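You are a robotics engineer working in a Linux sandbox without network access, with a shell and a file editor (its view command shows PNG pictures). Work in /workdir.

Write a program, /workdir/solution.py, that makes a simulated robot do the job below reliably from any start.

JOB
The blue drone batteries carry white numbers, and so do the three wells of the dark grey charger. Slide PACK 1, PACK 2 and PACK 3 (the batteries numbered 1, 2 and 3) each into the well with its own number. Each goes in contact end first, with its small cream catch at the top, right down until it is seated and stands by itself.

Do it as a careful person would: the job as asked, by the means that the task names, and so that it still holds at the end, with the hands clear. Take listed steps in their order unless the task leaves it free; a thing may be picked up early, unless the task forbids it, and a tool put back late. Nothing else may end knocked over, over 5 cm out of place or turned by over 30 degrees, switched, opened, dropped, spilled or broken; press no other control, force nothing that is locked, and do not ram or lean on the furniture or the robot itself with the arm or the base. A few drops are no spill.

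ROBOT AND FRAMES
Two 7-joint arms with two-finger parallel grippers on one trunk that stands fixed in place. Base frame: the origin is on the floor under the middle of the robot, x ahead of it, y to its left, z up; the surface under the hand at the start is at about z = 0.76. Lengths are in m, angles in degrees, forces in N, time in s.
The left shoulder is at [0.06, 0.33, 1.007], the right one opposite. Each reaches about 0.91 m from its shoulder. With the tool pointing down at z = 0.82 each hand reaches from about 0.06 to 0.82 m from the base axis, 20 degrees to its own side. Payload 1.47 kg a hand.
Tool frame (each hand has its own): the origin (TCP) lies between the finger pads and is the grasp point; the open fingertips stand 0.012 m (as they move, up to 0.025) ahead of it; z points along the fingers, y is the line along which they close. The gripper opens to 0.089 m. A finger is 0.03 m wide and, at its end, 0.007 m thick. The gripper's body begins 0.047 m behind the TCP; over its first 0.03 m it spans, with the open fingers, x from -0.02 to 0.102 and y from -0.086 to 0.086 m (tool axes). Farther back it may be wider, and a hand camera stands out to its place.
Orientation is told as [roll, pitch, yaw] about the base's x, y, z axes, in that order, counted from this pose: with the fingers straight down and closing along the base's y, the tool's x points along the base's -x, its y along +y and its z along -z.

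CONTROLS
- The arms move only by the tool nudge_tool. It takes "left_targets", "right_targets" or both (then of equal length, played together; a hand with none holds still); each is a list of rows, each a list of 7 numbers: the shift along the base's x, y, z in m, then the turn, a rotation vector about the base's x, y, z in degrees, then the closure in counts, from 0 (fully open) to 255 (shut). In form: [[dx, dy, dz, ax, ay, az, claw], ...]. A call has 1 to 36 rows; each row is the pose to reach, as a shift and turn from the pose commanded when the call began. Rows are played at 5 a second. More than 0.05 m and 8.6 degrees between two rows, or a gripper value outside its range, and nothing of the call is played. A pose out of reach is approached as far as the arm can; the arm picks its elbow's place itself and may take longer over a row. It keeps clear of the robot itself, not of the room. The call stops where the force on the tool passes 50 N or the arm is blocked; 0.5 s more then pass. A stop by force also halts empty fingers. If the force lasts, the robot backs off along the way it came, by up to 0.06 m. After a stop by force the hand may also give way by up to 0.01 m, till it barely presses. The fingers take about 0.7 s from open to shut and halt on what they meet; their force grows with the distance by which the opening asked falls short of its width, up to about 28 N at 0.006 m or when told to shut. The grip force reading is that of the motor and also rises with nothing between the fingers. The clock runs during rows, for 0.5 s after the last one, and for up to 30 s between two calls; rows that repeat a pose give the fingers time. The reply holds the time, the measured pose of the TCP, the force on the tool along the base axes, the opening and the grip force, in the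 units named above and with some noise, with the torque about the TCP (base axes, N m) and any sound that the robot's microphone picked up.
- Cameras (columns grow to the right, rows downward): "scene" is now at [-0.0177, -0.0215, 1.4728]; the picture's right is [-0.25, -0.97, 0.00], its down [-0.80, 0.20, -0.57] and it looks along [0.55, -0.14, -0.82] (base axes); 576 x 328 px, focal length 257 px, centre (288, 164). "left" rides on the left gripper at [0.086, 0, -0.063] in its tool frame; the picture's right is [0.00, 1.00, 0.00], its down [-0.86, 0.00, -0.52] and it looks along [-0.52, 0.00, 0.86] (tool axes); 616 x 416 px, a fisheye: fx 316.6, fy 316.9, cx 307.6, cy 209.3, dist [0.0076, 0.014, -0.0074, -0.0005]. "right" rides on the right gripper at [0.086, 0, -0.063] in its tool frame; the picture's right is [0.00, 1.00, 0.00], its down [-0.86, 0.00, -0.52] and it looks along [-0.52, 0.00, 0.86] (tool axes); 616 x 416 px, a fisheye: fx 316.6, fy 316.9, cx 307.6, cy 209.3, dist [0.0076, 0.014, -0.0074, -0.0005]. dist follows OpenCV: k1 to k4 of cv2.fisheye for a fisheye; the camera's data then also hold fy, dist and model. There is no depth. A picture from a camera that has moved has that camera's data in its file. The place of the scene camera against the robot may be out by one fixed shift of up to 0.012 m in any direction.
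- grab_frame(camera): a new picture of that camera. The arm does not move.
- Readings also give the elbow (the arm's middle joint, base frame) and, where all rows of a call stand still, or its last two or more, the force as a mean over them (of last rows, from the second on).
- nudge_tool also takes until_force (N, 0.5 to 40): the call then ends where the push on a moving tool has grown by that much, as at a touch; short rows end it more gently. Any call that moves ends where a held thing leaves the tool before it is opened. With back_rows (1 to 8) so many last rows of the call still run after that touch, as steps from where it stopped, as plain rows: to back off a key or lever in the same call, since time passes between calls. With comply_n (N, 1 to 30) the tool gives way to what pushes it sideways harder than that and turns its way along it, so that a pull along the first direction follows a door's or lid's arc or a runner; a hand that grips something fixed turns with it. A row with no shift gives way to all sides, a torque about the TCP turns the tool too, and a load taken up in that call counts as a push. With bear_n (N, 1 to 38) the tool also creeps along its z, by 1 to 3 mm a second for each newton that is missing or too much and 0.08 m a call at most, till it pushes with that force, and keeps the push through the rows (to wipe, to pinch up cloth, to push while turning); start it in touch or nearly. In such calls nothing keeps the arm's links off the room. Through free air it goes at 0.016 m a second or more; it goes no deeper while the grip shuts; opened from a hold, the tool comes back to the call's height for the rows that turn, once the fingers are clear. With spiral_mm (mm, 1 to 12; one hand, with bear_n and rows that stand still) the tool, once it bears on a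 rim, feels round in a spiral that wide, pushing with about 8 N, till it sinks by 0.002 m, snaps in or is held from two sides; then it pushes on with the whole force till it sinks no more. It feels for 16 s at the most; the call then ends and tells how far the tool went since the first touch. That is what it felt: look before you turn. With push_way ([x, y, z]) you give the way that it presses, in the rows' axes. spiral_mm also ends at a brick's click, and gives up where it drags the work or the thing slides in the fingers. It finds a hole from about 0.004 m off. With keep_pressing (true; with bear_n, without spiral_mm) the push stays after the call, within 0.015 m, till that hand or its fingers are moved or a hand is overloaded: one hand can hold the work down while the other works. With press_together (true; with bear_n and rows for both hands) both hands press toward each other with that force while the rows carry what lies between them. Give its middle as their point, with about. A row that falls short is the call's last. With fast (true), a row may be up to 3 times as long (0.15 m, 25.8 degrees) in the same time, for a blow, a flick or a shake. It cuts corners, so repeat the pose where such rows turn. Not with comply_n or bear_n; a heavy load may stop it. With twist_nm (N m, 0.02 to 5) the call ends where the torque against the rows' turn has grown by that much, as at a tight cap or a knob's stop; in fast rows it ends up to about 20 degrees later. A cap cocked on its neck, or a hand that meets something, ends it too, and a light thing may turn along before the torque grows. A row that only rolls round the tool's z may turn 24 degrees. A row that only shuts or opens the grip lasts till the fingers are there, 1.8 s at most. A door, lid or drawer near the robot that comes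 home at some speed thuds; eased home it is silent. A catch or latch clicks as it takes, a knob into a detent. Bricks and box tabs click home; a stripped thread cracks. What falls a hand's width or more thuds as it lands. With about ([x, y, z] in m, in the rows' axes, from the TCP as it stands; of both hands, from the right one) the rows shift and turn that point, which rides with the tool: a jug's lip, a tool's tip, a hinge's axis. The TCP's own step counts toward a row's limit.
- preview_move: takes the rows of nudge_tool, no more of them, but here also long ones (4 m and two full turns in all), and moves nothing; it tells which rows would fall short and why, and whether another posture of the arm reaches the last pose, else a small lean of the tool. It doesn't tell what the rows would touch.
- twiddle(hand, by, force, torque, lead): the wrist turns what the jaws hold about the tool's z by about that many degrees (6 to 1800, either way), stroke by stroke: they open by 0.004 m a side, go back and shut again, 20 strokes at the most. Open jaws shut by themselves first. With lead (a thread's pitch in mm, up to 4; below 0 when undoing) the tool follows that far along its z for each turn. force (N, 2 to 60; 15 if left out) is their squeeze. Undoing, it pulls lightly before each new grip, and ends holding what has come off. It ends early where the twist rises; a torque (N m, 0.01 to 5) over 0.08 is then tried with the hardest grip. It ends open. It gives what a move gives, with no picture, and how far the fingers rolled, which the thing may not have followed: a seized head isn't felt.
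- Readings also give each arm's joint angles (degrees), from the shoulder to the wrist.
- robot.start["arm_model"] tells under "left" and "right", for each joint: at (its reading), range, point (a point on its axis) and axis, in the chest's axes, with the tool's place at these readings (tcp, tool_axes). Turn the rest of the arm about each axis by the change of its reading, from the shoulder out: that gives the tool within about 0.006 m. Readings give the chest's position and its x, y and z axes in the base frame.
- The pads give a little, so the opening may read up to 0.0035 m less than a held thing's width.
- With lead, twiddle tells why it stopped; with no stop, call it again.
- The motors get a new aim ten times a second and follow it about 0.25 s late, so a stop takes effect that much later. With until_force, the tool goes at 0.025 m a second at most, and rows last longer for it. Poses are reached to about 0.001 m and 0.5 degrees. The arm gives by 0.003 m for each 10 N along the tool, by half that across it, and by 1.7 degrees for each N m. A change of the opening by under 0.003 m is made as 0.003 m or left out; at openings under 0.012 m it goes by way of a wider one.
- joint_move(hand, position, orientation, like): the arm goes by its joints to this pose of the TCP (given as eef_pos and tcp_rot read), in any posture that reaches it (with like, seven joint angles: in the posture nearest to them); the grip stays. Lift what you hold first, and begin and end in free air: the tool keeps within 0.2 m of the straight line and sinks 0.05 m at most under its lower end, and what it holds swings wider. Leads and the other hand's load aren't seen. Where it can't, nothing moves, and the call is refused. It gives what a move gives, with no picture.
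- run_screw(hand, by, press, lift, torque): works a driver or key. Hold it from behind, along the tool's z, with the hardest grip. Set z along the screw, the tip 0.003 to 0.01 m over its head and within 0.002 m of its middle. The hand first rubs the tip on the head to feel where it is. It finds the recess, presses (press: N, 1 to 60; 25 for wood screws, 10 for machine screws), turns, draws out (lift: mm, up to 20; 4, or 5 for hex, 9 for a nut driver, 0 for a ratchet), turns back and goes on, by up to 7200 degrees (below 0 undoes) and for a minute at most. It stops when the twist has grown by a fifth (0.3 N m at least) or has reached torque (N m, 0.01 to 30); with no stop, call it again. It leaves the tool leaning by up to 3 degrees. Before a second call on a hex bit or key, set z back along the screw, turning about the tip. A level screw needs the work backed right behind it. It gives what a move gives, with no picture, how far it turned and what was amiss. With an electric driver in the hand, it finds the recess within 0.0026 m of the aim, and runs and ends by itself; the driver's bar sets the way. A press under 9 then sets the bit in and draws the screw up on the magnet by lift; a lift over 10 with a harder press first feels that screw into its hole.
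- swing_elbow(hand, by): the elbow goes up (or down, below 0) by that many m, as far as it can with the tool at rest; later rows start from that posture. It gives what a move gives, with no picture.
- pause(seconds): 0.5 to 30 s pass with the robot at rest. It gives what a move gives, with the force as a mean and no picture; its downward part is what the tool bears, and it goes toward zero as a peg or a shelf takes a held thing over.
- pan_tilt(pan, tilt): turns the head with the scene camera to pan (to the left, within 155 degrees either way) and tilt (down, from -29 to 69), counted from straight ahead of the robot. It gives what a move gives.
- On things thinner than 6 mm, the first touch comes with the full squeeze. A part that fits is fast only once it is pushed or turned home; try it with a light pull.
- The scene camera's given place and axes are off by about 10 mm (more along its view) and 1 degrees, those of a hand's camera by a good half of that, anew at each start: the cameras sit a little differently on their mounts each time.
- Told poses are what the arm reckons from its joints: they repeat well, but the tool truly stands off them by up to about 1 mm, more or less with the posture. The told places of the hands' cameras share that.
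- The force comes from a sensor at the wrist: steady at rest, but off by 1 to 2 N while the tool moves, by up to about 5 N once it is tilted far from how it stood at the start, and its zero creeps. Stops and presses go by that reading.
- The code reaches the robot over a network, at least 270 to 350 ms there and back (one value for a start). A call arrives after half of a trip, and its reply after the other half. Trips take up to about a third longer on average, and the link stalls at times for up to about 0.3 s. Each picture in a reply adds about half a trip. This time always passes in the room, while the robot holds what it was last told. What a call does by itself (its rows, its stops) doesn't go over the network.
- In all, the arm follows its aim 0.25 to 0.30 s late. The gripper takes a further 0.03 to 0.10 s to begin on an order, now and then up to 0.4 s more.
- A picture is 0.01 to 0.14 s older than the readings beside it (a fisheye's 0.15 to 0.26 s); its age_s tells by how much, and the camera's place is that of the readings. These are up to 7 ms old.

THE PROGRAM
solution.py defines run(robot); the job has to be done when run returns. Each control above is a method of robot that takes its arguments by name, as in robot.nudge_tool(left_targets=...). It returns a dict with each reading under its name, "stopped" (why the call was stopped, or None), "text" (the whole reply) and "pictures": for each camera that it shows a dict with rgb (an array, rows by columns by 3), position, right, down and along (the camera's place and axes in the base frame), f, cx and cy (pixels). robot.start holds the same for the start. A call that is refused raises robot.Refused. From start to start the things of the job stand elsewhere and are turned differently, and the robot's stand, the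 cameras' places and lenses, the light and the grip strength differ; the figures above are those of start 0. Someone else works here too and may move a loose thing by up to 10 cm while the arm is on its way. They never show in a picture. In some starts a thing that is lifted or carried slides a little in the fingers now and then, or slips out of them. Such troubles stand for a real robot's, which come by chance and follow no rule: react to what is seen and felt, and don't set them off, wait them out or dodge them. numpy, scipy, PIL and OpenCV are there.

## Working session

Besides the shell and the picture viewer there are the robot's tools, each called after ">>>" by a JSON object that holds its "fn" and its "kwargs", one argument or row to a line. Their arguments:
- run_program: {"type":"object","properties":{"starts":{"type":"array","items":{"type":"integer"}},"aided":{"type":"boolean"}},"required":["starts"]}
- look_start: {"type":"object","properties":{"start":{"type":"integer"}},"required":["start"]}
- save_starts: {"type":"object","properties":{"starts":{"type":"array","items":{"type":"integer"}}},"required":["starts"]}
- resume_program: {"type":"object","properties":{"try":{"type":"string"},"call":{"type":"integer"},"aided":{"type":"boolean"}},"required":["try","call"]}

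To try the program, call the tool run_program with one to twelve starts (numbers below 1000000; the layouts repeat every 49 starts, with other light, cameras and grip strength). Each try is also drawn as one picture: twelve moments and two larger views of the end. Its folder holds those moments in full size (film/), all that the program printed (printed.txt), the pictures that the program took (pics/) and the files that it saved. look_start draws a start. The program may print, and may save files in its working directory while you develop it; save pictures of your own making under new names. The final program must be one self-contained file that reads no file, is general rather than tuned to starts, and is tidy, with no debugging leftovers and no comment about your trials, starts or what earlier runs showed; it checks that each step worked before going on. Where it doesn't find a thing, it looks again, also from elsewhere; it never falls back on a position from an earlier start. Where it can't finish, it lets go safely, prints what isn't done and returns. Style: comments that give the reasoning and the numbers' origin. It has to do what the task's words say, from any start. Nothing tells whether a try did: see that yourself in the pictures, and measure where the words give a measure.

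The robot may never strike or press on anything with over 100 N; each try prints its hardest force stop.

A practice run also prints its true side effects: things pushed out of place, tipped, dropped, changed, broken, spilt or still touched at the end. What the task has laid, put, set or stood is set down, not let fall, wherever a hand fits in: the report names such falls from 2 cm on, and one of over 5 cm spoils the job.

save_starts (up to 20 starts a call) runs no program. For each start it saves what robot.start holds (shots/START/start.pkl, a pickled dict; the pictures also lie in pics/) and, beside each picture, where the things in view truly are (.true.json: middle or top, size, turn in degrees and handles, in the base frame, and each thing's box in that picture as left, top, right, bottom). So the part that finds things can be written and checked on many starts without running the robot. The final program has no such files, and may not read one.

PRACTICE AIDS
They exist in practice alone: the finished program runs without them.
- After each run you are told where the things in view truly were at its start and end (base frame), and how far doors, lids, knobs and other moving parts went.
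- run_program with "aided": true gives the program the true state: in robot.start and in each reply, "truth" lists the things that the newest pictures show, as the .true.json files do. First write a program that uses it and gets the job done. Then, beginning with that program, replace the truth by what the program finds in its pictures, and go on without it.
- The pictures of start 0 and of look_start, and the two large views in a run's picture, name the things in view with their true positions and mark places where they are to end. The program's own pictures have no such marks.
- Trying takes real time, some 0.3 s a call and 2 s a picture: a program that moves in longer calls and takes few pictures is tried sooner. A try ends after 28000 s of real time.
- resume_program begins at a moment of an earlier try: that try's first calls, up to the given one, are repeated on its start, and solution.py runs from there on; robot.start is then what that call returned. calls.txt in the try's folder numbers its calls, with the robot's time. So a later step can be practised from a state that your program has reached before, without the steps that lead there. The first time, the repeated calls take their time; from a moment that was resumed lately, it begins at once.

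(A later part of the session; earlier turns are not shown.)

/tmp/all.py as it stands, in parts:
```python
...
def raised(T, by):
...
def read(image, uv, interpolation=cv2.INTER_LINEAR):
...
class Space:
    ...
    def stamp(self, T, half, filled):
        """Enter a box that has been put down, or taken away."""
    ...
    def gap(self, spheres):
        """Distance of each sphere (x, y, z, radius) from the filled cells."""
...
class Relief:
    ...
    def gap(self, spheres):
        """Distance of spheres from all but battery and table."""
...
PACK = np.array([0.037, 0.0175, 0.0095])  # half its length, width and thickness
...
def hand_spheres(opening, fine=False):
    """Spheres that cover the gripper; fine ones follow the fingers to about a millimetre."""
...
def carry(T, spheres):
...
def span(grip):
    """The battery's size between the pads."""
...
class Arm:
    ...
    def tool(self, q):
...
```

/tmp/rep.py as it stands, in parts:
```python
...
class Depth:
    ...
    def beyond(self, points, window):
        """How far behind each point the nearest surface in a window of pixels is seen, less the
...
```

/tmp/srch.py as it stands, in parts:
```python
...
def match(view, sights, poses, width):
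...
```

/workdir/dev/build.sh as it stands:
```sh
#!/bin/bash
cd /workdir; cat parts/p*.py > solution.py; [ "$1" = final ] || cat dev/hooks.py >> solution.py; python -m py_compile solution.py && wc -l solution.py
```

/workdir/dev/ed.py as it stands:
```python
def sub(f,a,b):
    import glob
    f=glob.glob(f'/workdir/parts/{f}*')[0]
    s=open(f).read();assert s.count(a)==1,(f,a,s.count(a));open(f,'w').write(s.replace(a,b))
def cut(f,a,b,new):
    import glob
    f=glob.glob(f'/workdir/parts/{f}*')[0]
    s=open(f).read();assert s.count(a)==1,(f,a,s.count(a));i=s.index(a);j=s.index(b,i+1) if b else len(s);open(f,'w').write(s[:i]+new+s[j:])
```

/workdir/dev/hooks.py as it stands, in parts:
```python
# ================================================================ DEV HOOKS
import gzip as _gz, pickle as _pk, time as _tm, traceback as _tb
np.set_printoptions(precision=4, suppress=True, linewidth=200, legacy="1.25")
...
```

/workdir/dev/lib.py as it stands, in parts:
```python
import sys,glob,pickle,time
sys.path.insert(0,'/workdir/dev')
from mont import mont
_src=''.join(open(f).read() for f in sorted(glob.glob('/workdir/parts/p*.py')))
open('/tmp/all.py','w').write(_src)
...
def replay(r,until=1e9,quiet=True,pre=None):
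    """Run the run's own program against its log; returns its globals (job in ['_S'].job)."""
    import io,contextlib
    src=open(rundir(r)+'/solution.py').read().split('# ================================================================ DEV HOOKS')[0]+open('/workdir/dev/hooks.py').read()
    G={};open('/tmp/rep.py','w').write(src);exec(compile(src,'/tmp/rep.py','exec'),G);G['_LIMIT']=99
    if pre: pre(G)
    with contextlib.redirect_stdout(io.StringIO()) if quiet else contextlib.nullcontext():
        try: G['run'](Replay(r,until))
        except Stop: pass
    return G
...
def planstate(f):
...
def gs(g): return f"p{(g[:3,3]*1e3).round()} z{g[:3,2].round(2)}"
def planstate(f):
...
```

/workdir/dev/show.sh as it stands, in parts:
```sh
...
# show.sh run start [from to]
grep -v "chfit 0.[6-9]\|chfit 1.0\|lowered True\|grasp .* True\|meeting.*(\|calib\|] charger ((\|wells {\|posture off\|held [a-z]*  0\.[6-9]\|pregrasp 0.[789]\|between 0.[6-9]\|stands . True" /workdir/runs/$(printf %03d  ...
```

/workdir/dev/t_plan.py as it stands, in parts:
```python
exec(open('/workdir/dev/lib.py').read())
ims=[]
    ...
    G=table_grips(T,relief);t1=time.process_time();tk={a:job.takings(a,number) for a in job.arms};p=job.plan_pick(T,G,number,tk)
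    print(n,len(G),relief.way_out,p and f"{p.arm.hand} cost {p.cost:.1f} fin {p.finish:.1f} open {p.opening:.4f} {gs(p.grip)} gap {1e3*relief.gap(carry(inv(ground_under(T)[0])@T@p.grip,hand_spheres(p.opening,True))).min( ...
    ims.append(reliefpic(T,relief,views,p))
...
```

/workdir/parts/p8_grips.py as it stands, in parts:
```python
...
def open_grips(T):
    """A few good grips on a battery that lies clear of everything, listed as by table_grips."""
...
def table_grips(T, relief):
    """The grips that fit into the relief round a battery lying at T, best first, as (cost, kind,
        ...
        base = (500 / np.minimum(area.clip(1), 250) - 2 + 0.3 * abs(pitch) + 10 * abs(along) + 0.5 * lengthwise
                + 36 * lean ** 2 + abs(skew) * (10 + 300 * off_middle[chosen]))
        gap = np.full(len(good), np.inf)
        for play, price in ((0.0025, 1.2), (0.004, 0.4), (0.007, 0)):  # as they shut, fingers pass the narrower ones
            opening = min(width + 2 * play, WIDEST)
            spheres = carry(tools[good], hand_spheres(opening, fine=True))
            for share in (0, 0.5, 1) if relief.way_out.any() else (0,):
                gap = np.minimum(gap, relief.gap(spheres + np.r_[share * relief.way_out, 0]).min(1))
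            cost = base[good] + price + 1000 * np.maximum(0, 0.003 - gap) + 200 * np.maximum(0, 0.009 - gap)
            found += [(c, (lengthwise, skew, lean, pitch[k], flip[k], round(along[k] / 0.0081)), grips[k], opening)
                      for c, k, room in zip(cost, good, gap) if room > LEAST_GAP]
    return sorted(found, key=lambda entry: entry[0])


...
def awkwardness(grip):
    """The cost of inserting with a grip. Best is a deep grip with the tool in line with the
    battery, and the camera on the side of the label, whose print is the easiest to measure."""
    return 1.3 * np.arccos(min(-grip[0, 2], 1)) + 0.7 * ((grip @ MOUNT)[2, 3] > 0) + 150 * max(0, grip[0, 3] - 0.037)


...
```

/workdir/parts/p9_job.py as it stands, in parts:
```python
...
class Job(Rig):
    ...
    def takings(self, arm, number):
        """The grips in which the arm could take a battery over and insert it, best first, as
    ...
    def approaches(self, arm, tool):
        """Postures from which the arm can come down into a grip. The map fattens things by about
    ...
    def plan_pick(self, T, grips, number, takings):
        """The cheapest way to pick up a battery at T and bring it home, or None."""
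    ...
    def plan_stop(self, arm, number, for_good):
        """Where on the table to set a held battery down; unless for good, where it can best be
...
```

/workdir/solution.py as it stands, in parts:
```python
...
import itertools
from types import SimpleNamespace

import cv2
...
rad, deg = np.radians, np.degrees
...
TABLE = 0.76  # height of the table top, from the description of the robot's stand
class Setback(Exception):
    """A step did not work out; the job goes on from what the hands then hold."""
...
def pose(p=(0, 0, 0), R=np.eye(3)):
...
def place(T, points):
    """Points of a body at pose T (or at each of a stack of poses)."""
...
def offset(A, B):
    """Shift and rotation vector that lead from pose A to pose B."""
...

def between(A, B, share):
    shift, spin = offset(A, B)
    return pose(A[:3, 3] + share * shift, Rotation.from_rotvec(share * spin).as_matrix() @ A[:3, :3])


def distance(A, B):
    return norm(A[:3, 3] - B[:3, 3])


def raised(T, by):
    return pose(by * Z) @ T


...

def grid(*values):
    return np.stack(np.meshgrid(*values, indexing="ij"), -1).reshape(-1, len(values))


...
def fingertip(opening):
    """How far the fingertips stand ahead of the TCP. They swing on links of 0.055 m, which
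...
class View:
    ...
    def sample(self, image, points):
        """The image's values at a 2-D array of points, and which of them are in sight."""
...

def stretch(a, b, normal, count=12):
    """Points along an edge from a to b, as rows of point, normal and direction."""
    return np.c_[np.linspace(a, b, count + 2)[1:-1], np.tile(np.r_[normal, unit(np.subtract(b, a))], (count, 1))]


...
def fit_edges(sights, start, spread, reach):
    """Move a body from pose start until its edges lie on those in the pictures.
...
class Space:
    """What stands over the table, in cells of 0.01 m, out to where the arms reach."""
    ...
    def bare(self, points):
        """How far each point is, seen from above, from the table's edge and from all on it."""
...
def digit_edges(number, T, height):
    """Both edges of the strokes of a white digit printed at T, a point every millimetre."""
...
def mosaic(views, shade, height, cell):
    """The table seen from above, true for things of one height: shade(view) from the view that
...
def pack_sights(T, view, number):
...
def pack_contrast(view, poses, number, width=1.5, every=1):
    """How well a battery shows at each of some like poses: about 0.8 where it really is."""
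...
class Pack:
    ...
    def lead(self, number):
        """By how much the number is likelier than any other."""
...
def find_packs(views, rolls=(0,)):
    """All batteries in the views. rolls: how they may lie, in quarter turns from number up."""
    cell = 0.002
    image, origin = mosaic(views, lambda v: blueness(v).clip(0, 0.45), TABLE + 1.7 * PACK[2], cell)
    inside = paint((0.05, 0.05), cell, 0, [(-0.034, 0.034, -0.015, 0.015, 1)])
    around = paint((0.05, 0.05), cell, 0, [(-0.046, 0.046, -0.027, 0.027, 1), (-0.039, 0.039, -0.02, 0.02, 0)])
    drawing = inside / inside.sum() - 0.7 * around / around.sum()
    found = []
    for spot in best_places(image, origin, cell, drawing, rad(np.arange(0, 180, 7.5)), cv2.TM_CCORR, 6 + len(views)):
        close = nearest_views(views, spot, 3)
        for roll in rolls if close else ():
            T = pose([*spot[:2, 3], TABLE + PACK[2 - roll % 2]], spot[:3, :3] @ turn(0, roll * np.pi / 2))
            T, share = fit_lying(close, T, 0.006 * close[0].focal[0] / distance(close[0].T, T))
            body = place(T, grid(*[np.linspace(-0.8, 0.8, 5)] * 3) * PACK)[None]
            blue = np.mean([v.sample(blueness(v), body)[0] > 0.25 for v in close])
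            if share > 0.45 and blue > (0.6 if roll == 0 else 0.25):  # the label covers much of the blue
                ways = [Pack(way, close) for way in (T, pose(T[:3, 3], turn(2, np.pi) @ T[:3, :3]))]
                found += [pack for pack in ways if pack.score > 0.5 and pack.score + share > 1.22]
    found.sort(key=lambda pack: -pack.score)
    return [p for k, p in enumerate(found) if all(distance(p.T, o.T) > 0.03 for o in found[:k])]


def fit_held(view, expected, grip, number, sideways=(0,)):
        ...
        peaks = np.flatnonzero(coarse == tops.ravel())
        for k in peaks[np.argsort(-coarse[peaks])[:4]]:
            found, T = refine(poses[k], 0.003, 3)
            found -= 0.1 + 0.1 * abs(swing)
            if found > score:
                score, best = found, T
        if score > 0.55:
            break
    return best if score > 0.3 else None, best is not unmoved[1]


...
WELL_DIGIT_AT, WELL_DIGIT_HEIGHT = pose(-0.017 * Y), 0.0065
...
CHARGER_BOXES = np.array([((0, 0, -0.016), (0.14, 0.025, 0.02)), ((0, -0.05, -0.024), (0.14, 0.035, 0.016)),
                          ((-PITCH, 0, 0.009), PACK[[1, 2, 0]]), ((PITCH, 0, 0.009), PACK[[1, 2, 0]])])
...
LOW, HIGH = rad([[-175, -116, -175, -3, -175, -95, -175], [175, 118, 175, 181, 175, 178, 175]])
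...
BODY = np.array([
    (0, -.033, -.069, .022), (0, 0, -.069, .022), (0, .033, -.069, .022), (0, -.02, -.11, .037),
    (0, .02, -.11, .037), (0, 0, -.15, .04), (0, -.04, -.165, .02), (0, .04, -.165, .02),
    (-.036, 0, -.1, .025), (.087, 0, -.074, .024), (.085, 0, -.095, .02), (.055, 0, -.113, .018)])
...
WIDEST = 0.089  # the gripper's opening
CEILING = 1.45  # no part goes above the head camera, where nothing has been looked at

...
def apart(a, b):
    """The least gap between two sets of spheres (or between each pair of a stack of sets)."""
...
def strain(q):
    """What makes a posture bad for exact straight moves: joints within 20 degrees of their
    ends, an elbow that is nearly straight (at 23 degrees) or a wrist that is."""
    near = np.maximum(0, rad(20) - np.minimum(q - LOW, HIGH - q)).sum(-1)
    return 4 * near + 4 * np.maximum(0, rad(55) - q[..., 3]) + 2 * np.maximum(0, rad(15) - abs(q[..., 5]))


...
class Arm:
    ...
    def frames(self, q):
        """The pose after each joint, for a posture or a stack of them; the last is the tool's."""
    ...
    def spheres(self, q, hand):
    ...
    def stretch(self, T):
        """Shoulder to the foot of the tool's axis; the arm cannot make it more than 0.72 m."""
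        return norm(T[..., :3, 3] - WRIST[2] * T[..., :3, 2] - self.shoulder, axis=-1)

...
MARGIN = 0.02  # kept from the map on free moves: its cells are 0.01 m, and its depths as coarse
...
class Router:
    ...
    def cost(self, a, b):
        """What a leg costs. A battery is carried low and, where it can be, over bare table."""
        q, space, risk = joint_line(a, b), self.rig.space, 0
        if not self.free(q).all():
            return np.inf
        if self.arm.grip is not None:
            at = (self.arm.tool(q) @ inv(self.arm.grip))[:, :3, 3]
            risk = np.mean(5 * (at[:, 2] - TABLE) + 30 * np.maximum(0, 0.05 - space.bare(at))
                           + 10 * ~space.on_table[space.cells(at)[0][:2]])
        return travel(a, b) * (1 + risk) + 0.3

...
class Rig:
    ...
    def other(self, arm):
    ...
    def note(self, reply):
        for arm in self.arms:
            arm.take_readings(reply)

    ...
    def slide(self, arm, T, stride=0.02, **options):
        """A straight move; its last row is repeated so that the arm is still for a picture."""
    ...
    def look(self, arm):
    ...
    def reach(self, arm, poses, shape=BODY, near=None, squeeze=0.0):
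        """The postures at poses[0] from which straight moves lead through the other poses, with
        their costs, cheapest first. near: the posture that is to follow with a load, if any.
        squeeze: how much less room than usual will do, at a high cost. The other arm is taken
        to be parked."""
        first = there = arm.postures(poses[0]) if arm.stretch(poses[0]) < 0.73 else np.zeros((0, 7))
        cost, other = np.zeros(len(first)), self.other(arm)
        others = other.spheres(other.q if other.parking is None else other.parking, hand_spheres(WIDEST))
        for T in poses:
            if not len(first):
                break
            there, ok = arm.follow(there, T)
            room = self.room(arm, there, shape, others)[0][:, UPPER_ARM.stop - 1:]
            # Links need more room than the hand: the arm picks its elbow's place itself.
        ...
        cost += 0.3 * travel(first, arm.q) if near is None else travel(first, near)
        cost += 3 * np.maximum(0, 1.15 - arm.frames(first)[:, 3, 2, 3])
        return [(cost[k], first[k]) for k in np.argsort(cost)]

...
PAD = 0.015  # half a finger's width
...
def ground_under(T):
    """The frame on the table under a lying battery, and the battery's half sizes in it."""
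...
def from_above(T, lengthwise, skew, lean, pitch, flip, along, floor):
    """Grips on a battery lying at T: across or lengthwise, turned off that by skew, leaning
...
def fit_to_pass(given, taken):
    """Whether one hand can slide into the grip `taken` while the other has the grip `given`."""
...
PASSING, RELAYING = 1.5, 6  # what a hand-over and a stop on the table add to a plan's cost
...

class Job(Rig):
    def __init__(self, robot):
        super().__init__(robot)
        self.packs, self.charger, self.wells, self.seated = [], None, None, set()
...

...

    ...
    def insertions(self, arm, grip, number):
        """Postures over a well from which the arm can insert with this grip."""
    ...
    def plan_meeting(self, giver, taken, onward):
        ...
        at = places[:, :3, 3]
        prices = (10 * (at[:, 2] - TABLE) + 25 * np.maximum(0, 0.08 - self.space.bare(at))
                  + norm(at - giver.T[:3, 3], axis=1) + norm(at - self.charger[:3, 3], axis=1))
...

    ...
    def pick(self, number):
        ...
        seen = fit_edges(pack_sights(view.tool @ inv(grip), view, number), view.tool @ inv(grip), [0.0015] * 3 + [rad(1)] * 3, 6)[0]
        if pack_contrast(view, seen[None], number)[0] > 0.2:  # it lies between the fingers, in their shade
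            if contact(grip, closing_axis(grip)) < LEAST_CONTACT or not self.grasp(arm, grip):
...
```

```bash
cd /workdir; cat > dev/t_stop.py <<'E'
exec(open('/workdir/dev/lib.py').read())
import re,os
names=[]
for d in sorted(glob.glob('runs/01[678]_*')):
    txt=open(d+'/dev.txt').read().split('\n')
    for l in txt:
        m=re.match(r'\[\s*(\d+)\s+\d+\] plan \d (left|right) cost \S+ fin 6.0',l)
        if m: names.append(f"{d[5:]}_{m.group(1)}")
print(len(names))
for n in names[::2]:
    job,T,number,views,relief=planstate(n);job.bumps=[]
    p=job.plan_pick(T,table_grips(T,relief),number,{a:job.takings(a,number) for a in job.arms})
    if p is None: print(n,'NO PLAN');continue
    arm=p.arm;arm.grip=p.grip;arm.q=job.approaches(arm,T@p.grip)[0][1];arm.T=arm.tool(arm.q);job.space.stamp(T,PACK+0.008,False)
    t=time.process_time();s=job.plan_stop(arm,number,False)
    if s is None: print(n,'NO STOP');continue
    shape=hand_spheres(span(arm.grip)+0.01);way=min(job.space.gap(carry(raised(s[0]@arm.grip,by),shape[shape[:,2]<-0.02])).min() for by in np.linspace(0.015,0.06,4))
    q=job.plan_pick(s[0],open_grips(s[0]),number,{a:job.takings(a,number) for a in job.arms})
    print(n,arm.hand,f"{p.cost:.1f} fin {p.finish:.1f}",gs(p.grip),s[0][:2,3].round(2),'way %.3f'%way,'onward',q and round(q.finish,1),round(time.process_time()-t,1),flush=True)
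E
python dev/t_stop.py
```

```text
24
016_start19_140 left 12.8 fin 6.0 p[-13.   0.  24.] z[ 0.71 -0.   -0.71] [0.5  0.36] way 0.051 onward 3.0 0.8
016_start27_68 right 16.5 fin 6.0 p[-1.  2. 22.] z[-0.27 -0.27 -0.92] [ 0.51 -0.3 ] way 0.033 onward 2.0 1.1
016_start30_255 right 6.7 fin 6.0 p[ 0.  5. 14.] z[-0.   -0.26 -0.97] [ 0.58 -0.1 ] way 0.047 onward 2.0 1.5
016_start34_70 right 20.4 fin 6.0 p[43. -0. 20.] z[-0.79  0.   -0.61] [ 0.6  -0.05] way 0.023 onward 2.0 1.7
016_start34_199 left 7.2 fin 6.0 p[ 0. -3. 15.] z[-0.    0.38 -0.92] [0.69 0.25] way 0.045 onward 3.2 1.0
017_start36_143 right 8.0 fin 6.0 p[-0. -4. 16.] z[ 0.    0.71 -0.71] [0.68 0.26] way 0.032 onward 2.8 1.0
017_start41_128 right 6.3 fin 6.0 p[12.  0. 18.] z[-0. -0. -1.] [ 0.55 -0.24] way 0.040 onward 2.9 1.0
018_start31_70 right 24.3 fin 6.0 p[ 9. -5. 21.] z[-0.5   0.5  -0.71] [0.69 0.24] way 0.036 onward 3.3 1.0
018_start34_78 right 24.5 fin 6.0 p[13. -6. 21.] z[-0.5   0.5  -0.71] [0.69 0.23] way 0.031 onward 3.3 1.0
018_start34_160 right 7.3 fin 6.0 p[25. -0. 19.] z[-0.87  0.   -0.5 ] [ 0.62 -0.03] way 0.027 onward 2.3 5.3
018_start36_71 right 24.9 fin 6.0 p[15. -7. 20.] z[-0.56  0.56 -0.61] [0.69 0.28] way 0.023 onward 3.1 1.1
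018_start44_185 right 17.3 fin 6.0 p[32.  7. 22.] z[-0.   -0.28 -0.96] [ 0.56 -0.27] way 0.035 onward 2.9 1.0
```

```bash
cd /workdir; dev/build.sh final; cat > dev/lint.py <<'E'
import ast,re,collections
src=open('/workdir/solution.py').read();t=ast.parse(src)
uses=collections.Counter()
for n in ast.walk(t):
    if isinstance(n,ast.Name) and isinstance(n.ctx,ast.Load): uses[n.id]+=1
    if isinstance(n,ast.Attribute) and isinstance(n.ctx,ast.Load): uses[n.attr]+=1
for n in ast.walk(t):
    if isinstance(n,(ast.Import,ast.ImportFrom)):
        for a in n.names:
            if not uses[a.asname or a.name]: print('import',a.name)
    if isinstance(n,(ast.FunctionDef,ast.ClassDef)) and not uses[n.name] and not n.name.startswith('__'): print('def',n.name)
    if isinstance(n,ast.Attribute) and isinstance(n.ctx,ast.Store) and not uses[n.attr]: print('attr',n.attr,n.lineno)
    if isinstance(n,ast.Name) and isinstance(n.ctx,ast.Store) and not uses[n.id] and n.id!='_': print('name',n.id,n.lineno)
    if isinstance(n,ast.FunctionDef):
        loads={x.id for x in ast.walk(n) if isinstance(x,ast.Name) and isinstance(x.ctx,ast.Load)}
        for x in ast.walk(n):
            if isinstance(x,ast.Name) and isinstance(x.ctx,ast.Store) and x.id not in loads and x.id!='_': print('local',n.name,x.id,x.lineno)
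        for a in n.args.args:
            if a.arg not in loads and a.arg!='self': print('arg',n.name,a.arg)
L=src.split('\n');print('long',sum(len(l)>120 for l in L),max(map(len,L)))
for i,l in enumerate(L):
    if len(l)>120: print(i+1,len(l),l)
E
python dev/lint.py
```

```text
2030 solution.py
def between
def run
long 24 132
442 127         good = (disparity > 2) & (seen[0] > 0) & (read(seen[1], np.dstack([columns - disparity, rows]), cv2.INTER_NEAREST) > 0)
446 131         disparity -= np.median(np.r_[0, excess[good & (abs(excess - edges[ndimage.gaussian_filter1d(counts, 2).argmax()]) < 0.5)]])
455 123         uv = (np.rint(self.FOCAL * local[:, :2] / depth[:, None] - self.corner).astype(int) + 1).clip(0, 2 * self.HALF + 1)
608 121             nearest = ndimage.distance_transform_edt(np.isinf(height) | own, return_distances=False, return_indices=True)
631 124         cells = tuple(np.moveaxis(np.rint((shifts[:, :, None, :2] + footprint) / self.CELL).astype(int) + self.HALF, -1, 0))
810 122     showing = [v for v in views if v.sample(v.grey, place(T, grid([-0.035, 0.035], [-0.015, 0.015], [0]))[None])[1].all()]
908 121     digits = [digit_edges(number, pose(x * X) @ WELL_DIGIT_AT, WELL_DIGIT_HEIGHT) for number, x in (wells or {}).items()]
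1104 123             miss = np.c_[T[..., :3, 3] - tool[:, :3, 3], 0.15 * np.cross(tool[:, :3, :3], T[..., :3, :3], axis=-2).sum(-1)]
1315 123             cost = np.maximum(cost, strain(there) + 100 * np.maximum(0, MARGIN - room) + 700 * np.maximum(0, 0.003 - room))
1394 123         self.space.plain = ndimage.maximum_filter(mosaic(views, roughness, TABLE, Space.CELL / 4)[0].T, 4)[::4, ::4] < 0.25
1452 121     pads = grid(np.arange(-0.014, PAD, 0.002), [-width / 2, width / 2], fingertip(width) - np.arange(0.001, 0.03, 0.002))
1486 122     return [(0, k, grip, span(grip) + 0.014) for k, grip in enumerate(from_above(T, 0, 0, 0, pitch, flip, along, 0.0035))]
1493 122     ways = grid(rad(np.arange(-60, 61, 7.5)), [0, np.pi], np.arange(-0.036, 0.037, 0.004), [0.003, 0.0057, 0.0083, 0.011])
1529 127     gaps = (norm(np.maximum(0, abs(spheres[:, :3] - middle) - half), axis=1) - spheres[:, 3] for middle, half in CHARGER_BOXES)
1639 128             spot = max(spots, key=lambda p: (p.number == number, -len(p.eyes), p.score + p.digits[number] + 3 * p.lead(number)))
1715 130                     finishes[arm, kind] = min(direct + [next(passed, RELAYING), RELAYING]) if arm.stretch(tool) < 0.73 else np.inf
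1722 130                             best = SimpleNamespace(cost=price + finish + cost, arm=arm, grip=grip, opening=opening, finish=finish)
1739 127         good = (room > 0.032) & (arm.stretch(tools) < 0.7) & (way > 0.01) & (self.space.gap(carry(tools, BODY)).min(1) > 0.008)
1782 121                 if min(apart(links, other_hand), apart(hand, others), apart(links, others) - ARMS_APART + 0.015) > 0.035:
1791 129         plan = self.plan_pick(pack.T, table_grips(pack.T, relief), number, {arm: self.takings(arm, number) for arm in self.arms})
1800 127         if pack_contrast(view, T[None], number)[0] < 0.3 or distance(T, pack.T) > 0.006 or norm(offset(T, pack.T)[1]) > rad(5):
1803 123         if not (self.slide(arm, raised(tool, 0.03), 0.004, until_force=5) and self.slide(arm, tool, 0.002, until_force=4)):
1807 132         seen = fit_edges(pack_sights(view.tool @ inv(grip), view, number), view.tool @ inv(grip), [0.0015] * 3 + [rad(1)] * 3, 6)[0]
1819 125             self.slide(arm, pose(ground_under(pack.T)[0][:3, :3] @ relief.way_out + 0.002 * Z) @ arm.T, 0.004, until_force=6)
```

```bash
cd /workdir; python - <<'E'
exec(open('/workdir/dev/ed.py').read())
import re,glob
sub('p1','''def between(A, B, share):
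    shift, spin = offset(A, B)
    return pose(A[:3, 3] + share * shift, Rotation.from_rotvec(share * spin).as_matrix() @ A[:3, :3])


def distance(A, B):
    return norm(A[:3, 3] - B[:3, 3])
''','''def distance(A, B):
    return norm(A[:3, 3] - B[:3, 3])


def angle_between(A, B):
    return norm(offset(A, B)[1])
''')
for f in glob.glob('parts/p*.py'):
    s=open(f).read()
    s2=re.sub(r'(?<![\w.])(?<!def )stretch\(','edge_points(',s)
    s2=s2.replace('def stretch(a, b, normal','def edge_points(a, b, normal')
    s2=re.sub(r'norm\(offset\(([^()]*)\)\[1\]\)',r'angle_between(\1)',s2) if 'p1' not in f else s2
    if s2!=s: open(f,'w').write(s2)
sub('p2','''    return np.r_[edge_points((x0, y0, z), (x1, y0, z), -sign * Y), edge_points((x0, y1, z), (x1, y1, z), sign * Y),
                 edge_points((x0, y0, z), (x0, y1, z), -sign * X), edge_points((x1, y0, z), (x1, y1, z), sign * X)]''',
'''    a, b, c, d = grid([x0, x1], [y0, y1], [z])
    return np.r_[edge_points(a, c, -sign * Y), edge_points(b, d, sign * Y),
                 edge_points(a, b, -sign * X), edge_points(c, d, sign * X)]''')
sub('p4','''        good = (disparity > 2) & (seen[0] > 0) & (read(seen[1], np.dstack([columns - disparity, rows]), cv2.INTER_NEAREST) > 0)
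''','''        matched = read(seen[1], np.dstack([columns - disparity, rows]), cv2.INTER_NEAREST)
        good = (disparity > 2) & (seen[0] > 0) & (matched > 0)
''')
sub('p4','''        disparity -= np.median(np.r_[0, excess[good & (abs(excess - edges[ndimage.gaussian_filter1d(counts, 2).argmax()]) < 0.5)]])
''','''        commonest = edges[ndimage.gaussian_filter1d(counts, 2).argmax()]
        disparity -= np.median(np.r_[0, excess[good & (abs(excess - commonest) < 0.5)]])
''')
sub('p4','''        uv = (np.rint(self.FOCAL * local[:, :2] / depth[:, None] - self.corner).astype(int) + 1).clip(0, 2 * self.HALF + 1)
        return np.pad(image, 1, constant_values=-np.inf)[uv[:, 1], uv[:, 0]] - depth, depth, depth ** 2 / self.gain
''','''        uv = np.rint(self.FOCAL * local[:, :2] / depth[:, None] - self.corner).astype(int)
        column, row = (uv + 1).clip(0, 2 * self.HALF + 1).T
        return np.pad(image, 1, constant_values=-np.inf)[row, column] - depth, depth, depth ** 2 / self.gain
''')
sub('p4','''            nearest = ndimage.distance_transform_edt(np.isinf(height) | own, return_distances=False, return_indices=True)
''','''            _, nearest = ndimage.distance_transform_edt(np.isinf(height) | own, return_indices=True)
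''')
sub('p4','''        cells = tuple(np.moveaxis(np.rint((shifts[:, :, None, :2] + footprint) / self.CELL).astype(int) + self.HALF, -1, 0))
''','''        index = np.rint((shifts[:, :, None, :2] + footprint) / self.CELL).astype(int) + self.HALF
        cells = index[..., 0], index[..., 1]
''')
sub('p5','''    showing = [v for v in views if v.sample(v.grey, place(T, grid([-0.035, 0.035], [-0.015, 0.015], [0]))[None])[1].all()]
''','''    patch = place(T, grid([-0.035, 0.035], [-0.015, 0.015], [0]))[None]
    showing = [v for v in views if v.sample(v.grey, patch)[1].all()]
''')
sub('p5','''    digits = [digit_edges(number, pose(x * X) @ WELL_DIGIT_AT, WELL_DIGIT_HEIGHT) for number, x in (wells or {}).items()]
''','''    digits = [digit_edges(n, pose(x * X) @ WELL_DIGIT_AT, WELL_DIGIT_HEIGHT) for n, x in (wells or {}).items()]
''')
sub('p6','''            miss = np.c_[T[..., :3, 3] - tool[:, :3, 3], 0.15 * np.cross(tool[:, :3, :3], T[..., :3, :3], axis=-2).sum(-1)]
''','''            twist = np.cross(tool[:, :3, :3], T[..., :3, :3], axis=-2).sum(-1) / 2
            miss = np.c_[T[..., :3, 3] - tool[:, :3, 3], 0.3 * twist]  # a radian counts as 0.3 m
''')
sub('p7','''            cost = np.maximum(cost, strain(there) + 100 * np.maximum(0, MARGIN - room) + 700 * np.maximum(0, 0.003 - room))
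''','''            cost = np.maximum(cost, strain(there) + 100 * short(room, MARGIN) + 700 * short(room, 0.003))
''')
sub('p7','''        self.space.plain = ndimage.maximum_filter(mosaic(views, roughness, TABLE, Space.CELL / 4)[0].T, 4)[::4, ::4] < 0.25
''','''        outlines, _ = mosaic(views, roughness, TABLE, Space.CELL / 4)
        self.space.plain = ndimage.maximum_filter(outlines.T, 4)[::4, ::4] < 0.25
''')
sub('p1','''def grid(*values):''','''def short(value, wanted):
    """By how much a value falls short of what is wanted; plans pay in proportion to that."""
    return np.maximum(0, wanted - value)


def grid(*values):''')
sub('p8','''    pads = grid(np.arange(-0.014, PAD, 0.002), [-width / 2, width / 2], fingertip(width) - np.arange(0.001, 0.03, 0.002))
''','''    along = fingertip(width) - np.arange(0.001, 0.03, 0.002)
    pads = grid(np.arange(-0.014, PAD, 0.002), [-width / 2, width / 2], along)
''')
sub('p8','''    return [(0, k, grip, span(grip) + 0.014) for k, grip in enumerate(from_above(T, 0, 0, 0, pitch, flip, along, 0.0035))]
''','''    grips = from_above(T, 0, 0, 0, pitch, flip, along, 0.0035)
    return [(0, k, grip, span(grip) + 0.014) for k, grip in enumerate(grips)]
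''')
sub('p8','''    ways = grid(rad(np.arange(-60, 61, 7.5)), [0, np.pi], np.arange(-0.036, 0.037, 0.004), [0.003, 0.0057, 0.0083, 0.011])
''','''    floors = [0.003, 0.0057, 0.0083, 0.011]  # the higher ones pass over flat things beside the battery
    ways = grid(rad(np.arange(-60, 61, 7.5)), [0, np.pi], np.arange(-0.036, 0.037, 0.004), floors)
''')
sub('p8','''    gaps = (norm(np.maximum(0, abs(spheres[:, :3] - middle) - half), axis=1) - spheres[:, 3] for middle, half in CHARGER_BOXES)
    return min(gap.min() for gap in gaps) > 0.001 - slack
''','''    outside = np.maximum(0, abs(spheres[:, None, :3] - CHARGER_BOXES[:, 0]) - CHARGER_BOXES[:, 1])
    return (norm(outside, axis=2) - spheres[:, 3:]).min() > 0.001 - slack
''')
sub('p8','1000 * np.maximum(0, 0.003 - gap) + 200 * np.maximum(0, 0.009 - gap)','1000 * short(gap, 0.003) + 200 * short(gap, 0.009)')
sub('p6','''    near = np.maximum(0, rad(20) - np.minimum(q - LOW, HIGH - q)).sum(-1)
    return 4 * near + 4 * np.maximum(0, rad(55) - q[..., 3]) + 2 * np.maximum(0, rad(15) - abs(q[..., 5]))''','''    near = short(np.minimum(q - LOW, HIGH - q), rad(20)).sum(-1)
    return 4 * near + 4 * short(q[..., 3], rad(55)) + 2 * short(abs(q[..., 5]), rad(15))''')
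sub('p7','30 * np.maximum(0, 0.05 - space.bare(at))','30 * short(space.bare(at), 0.05)')
sub('p7','3 * np.maximum(0, 1.15 - arm.frames(first)[:, 3, 2, 3])','3 * short(arm.frames(first)[:, 3, 2, 3], 1.15)')
sub('p9','''            spot = max(spots, key=lambda p: (p.number == number, -len(p.eyes), p.score + p.digits[number] + 3 * p.lead(number)))
''','''            spot = max(spots, key=lambda p: (p.number == number, -len(p.eyes),
                                             p.score + p.digits[number] + 3 * p.lead(number)))
''')
cut('p9','''            for arm in self.arms:
                if (arm, kind) not in finishes:''','''        return best
''','''            for arm in (arm for arm in self.arms if arm.stretch(tool) < LONGEST):
                if (arm, kind) not in finishes:
                    direct = [cost for cost, _ in self.insertions(arm, grip, number)[:1]]
                    passed = (PASSING + cost for cost, taken, _ in takings[self.other(arm)] if fit_to_pass(grip, taken))
                    finishes[arm, kind] = min(direct + [next(passed, RELAYING), RELAYING])
                finish = finishes[arm, kind]
                if price + finish < (best.cost if best else np.inf):
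                    if (arm, kind) not in reaches:
                        reaches[arm, kind] = self.approaches(arm, tool)
                    for cost, _ in reaches[arm, kind][:1]:
                        if not best or price + finish + cost < best.cost:
                            best = Plan(price + finish + cost, finish, arm, grip, opening)
''')
sub('p9','''

class Job(Rig):''','''# How to pick a battery up; finish is the part of the cost that lies between the grip and the well.
Plan = namedtuple("Plan", "cost finish arm grip opening")


class Job(Rig):''')
sub('p1','from types import SimpleNamespace\n','from collections import namedtuple\n')
sub('p7','arm.stretch(poses[0]) < 0.73','arm.stretch(poses[0]) < LONGEST')
sub('p6','''CEILING = 1.45''','''LONGEST = 0.73  # no arm stretches so far from its shoulder to the foot of the tool's axis
CEILING = 1.45''')
sub('p6','''"""Shoulder to the foot of the tool's axis; the arm cannot make it more than 0.72 m."""''','''"""The distance from the shoulder to the foot of the tool's axis."""''')
cut('p9','''        good = (room > 0.032)''','''        found = []
        for k in np.flatnonzero(good)''','''        low = self.space.gap(carry(tools, BODY)).min(1)
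        good = (room > 0.032) & (arm.stretch(tools) < 0.7) & (way > 0.01) & (low > 0.008)
        prices = (2 * norm(spots - arm.T[:3, 3], axis=1) + 50 * short(room, 0.07) + 200 * short(way, MARGIN)
                  + 10 * short(0.62, arm.stretch(tools)))
        helpers = [a for a in self.arms if takings[self.other(a)]]
        if helpers:  # such an arm can pass the battery on, if it reaches it with the tool upright
            prices += 30 * short(0.64, np.min([norm((spots - a.shoulder)[:, :2], axis=1) for a in helpers], 0))
''')
sub('p9','25 * np.maximum(0, 0.08 - self.space.bare(at))','25 * short(self.space.bare(at), 0.08)')
sub('p9','''                if min(apart(links, other_hand), apart(hand, others), apart(links, others) - ARMS_APART + 0.015) > 0.035:
''','''                crosswise = min(apart(links, other_hand), apart(hand, others))
                if crosswise > 0.035 and apart(links, others) > ARMS_APART + MARGIN:
''')
sub('p9','''        plan = self.plan_pick(pack.T, table_grips(pack.T, relief), number, {arm: self.takings(arm, number) for arm in self.arms})
''','''        takings = {arm: self.takings(arm, number) for arm in self.arms}
        plan = self.plan_pick(pack.T, table_grips(pack.T, relief), number, takings)
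''')
cut('p9','''        if pack_contrast(view, T[None], number)[0] < 0.3 or''','''        if pack_contrast(view, seen[None], number)[0] > 0.2:''','''        moved = distance(T, pack.T) > 0.006 or angle_between(T, pack.T) > rad(5)
        if moved or pack_contrast(view, T[None], number)[0] < 0.3:
            raise Setback(f"battery {number} no longer lies as it did")
        tool = arm.T @ inv(view.tool) @ T @ plan.grip
        if not (self.slide(arm, raised(tool, 0.03), 0.004, until_force=5)
                and self.slide(arm, tool, 0.002, until_force=4)):
            self.slide(arm, raised(arm.T, 0.0015))  # off whatever a finger has landed on
        grip = inv(T) @ raised(T @ plan.grip, arm.T[2, 3] - tool[2, 3])
        view = self.look(arm)
        expected = view.tool @ inv(grip)
        seen, _ = fit_edges(pack_sights(expected, view, number), expected, [0.0015] * 3 + [rad(1)] * 3, 6)
''')
sub('p9','''            self.slide(arm, pose(ground_under(pack.T)[0][:3, :3] @ relief.way_out + 0.002 * Z) @ arm.T, 0.004, until_force=6)
''','''            way_out = ground_under(pack.T)[0][:3, :3] @ relief.way_out
            self.slide(arm, raised(pose(way_out) @ arm.T, 0.002), 0.004, until_force=6)
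''')
s=open('dev/hooks.py').read()
open('dev/hooks.py','w').write(s.replace('import gzip as _gz,','from types import SimpleNamespace\nimport gzip as _gz,'))
s=open('dev/lib.py').read()
open('dev/lib.py','w').write(s.replace('import sys,glob,pickle,time\n','import sys,glob,pickle,time\nfrom types import SimpleNamespace\n'))
E
dev/build.sh final; python dev/lint.py; grep -n "np.maximum(0" solution.py | cut -c1-150; python dev/t_plan.py 018_start39_150 018_start34_160 018_start44_185
```

```text
2056 solution.py
def run
long 0 120
110:    return np.maximum(0, wanted - value)
1545:    outside = np.maximum(0, abs(spheres[:, None, :3] - CHARGER_BOXES[:, 0]) - CHARGER_BOXES[:, 1])
018_start39_150 17799 [0. 0. 0.] left cost 5.7 fin 3.9 open 0.0490 p[19. -0. 22.] z[-0.13  0.   -0.99] gap 4.8 area 252.0 1.1 0.4
018_start34_160 20313 [0. 0. 0.] right cost 7.3 fin 6.0 open 0.0490 p[25. -0. 19.] z[-0.87  0.   -0.5 ] gap 9.6 area 192.0 1.0 0.6
018_start44_185 12187 [0. 0. 0.] right cost 17.3 fin 6.0 open 0.0490 p[32.  7. 22.] z[-0.   -0.28 -0.96] gap 4.3 area 72.0 1.0 0.4
```

```bash
cd /workdir; python - <<'E'
exec(open('/workdir/dev/ed.py').read())
sub('p1','''def grid(*values):''','''def beyond(value, limit):
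    return np.maximum(0, value - limit)


def grid(*values):''')
sub('p9','10 * short(0.62, arm.stretch(tools))','10 * beyond(arm.stretch(tools), 0.62)')
sub('p9','30 * short(0.64, np.min([norm((spots - a.shoulder)[:, :2], axis=1) for a in helpers], 0))','30 * beyond(np.min([norm((spots - a.shoulder)[:, :2], axis=1) for a in helpers], 0), 0.64)')
sub('p8','np.maximum(0, abs(spheres[:, None, :3] - CHARGER_BOXES[:, 0]) - CHARGER_BOXES[:, 1])','beyond(abs(spheres[:, None, :3] - CHARGER_BOXES[:, 0]), CHARGER_BOXES[:, 1])')
sub('p8','150 * max(0, grip[0, 3] - 0.037)','150 * beyond(grip[0, 3], 0.037)')
E
python - <<'E'
exec(open('/workdir/dev/lib.py').read())
import re
n=0;tot=0
for d in sorted(glob.glob('runs/01[3-8]_*')):
    try: L=pickle.load(open(d+'/log.pkl','rb'))
    except Exception: continue
    tot+=1;txt=open(d+'/dev.txt').read().split('\n');out=[]
    for l in txt:
        m=re.match(r'\[\s*(\d+)\s+(\d+)\] grasp|\[\s*(\d+)\s+(\d+)\]\s+grasp \w+ True',l)
        if m: g=int(m.group(3)),int(m.group(4))
        m=re.match(r'\[\s*(\d+)\s+(\d+)\] SETBACK the battery left the (\w+)',l)
        if m:
            i=int(m.group(1));r=L[i][2];p=np.array(r[m.group(3)+'_eef_pos']);p0=np.array(L[g[0]][2][m.group(3)+'_eef_pos'])
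            out.append(f"(+{i-g[0]}c +{int(m.group(2))-g[1]}s h{p[2]-.76:.2f} d{norm(p-p0):.2f})")
    if out: print(d[5:],*out)
print(tot)
E
```

```text
013_start11 (+16c +30s h0.17 d0.23)
013_start3 (+5c +29s h0.04 d0.13)
013_start6 (+2c +3s h0.09 d0.06)
013_start8 (+2c +3s h0.09 d0.05) (+3c +6s h0.13 d0.14)
013_start9 (+2c +4s h0.09 d0.06)
014_start8 (+2c +4s h0.09 d0.06) (+2c +4s h0.09 d0.06) (+2c +3s h0.08 d0.04)
014_start9 (+2c +3s h0.08 d0.05)
015_start14 (+2c +3s h0.09 d0.06)
015_start18 (+3c +9s h0.22 d0.33)
015_start20 (+2c +3s h0.07 d0.04) (+2c +4s h0.09 d0.06)
015_start21 (+2c +4s h0.09 d0.06)
015_start39 (+6c +12s h0.08 d0.04) (+4c +11s h0.16 d0.38)
015_start6 (+3c +6s h0.15 d0.17) (+2c +4s h0.09 d0.06)
016_start26 (+3c +6s h0.14 d0.17) (+2c +4s h0.09 d0.06) (+2c +4s h0.09 d0.06) (+2c +4s h0.09 d0.06)
016_start29 (+2c +4s h0.09 d0.06) (+3c +5s h0.12 d0.09)
016_start30 (+2c +3s h0.08 d0.05) (+5c +11s h0.34 d0.50) (+3c +7s h0.18 d0.16) (+2c +4s h0.06 d0.04)
017_start36 (+5c +12s h0.06 d0.59)
017_start48 (+2c +3s h0.09 d0.06) (+2c +3s h0.08 d0.05) (+3c +6s h0.09 d0.16)
018_start14 (+2c +3s h0.07 d0.04)
018_start36 (+17c +29s h0.17 d0.09) (+2c +4s h0.09 d0.06)
018_start39 (+2c +4s h0.09 d0.05) (+4c +8s h0.10 d0.08) (+2c +4s h0.09 d0.06)
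018_start6 (+2c +3s h0.07 d0.04)
64
```

```bash
cd /workdir; dev/build.sh final; python dev/lint.py; dev/build.sh; du -sh runs; df -h /workdir | tail -1
```

```text
2060 solution.py
def run
long 0 120
2175 solution.py
2.3G	runs
/dev/vda        252G  4.6G   77G   6% /
```

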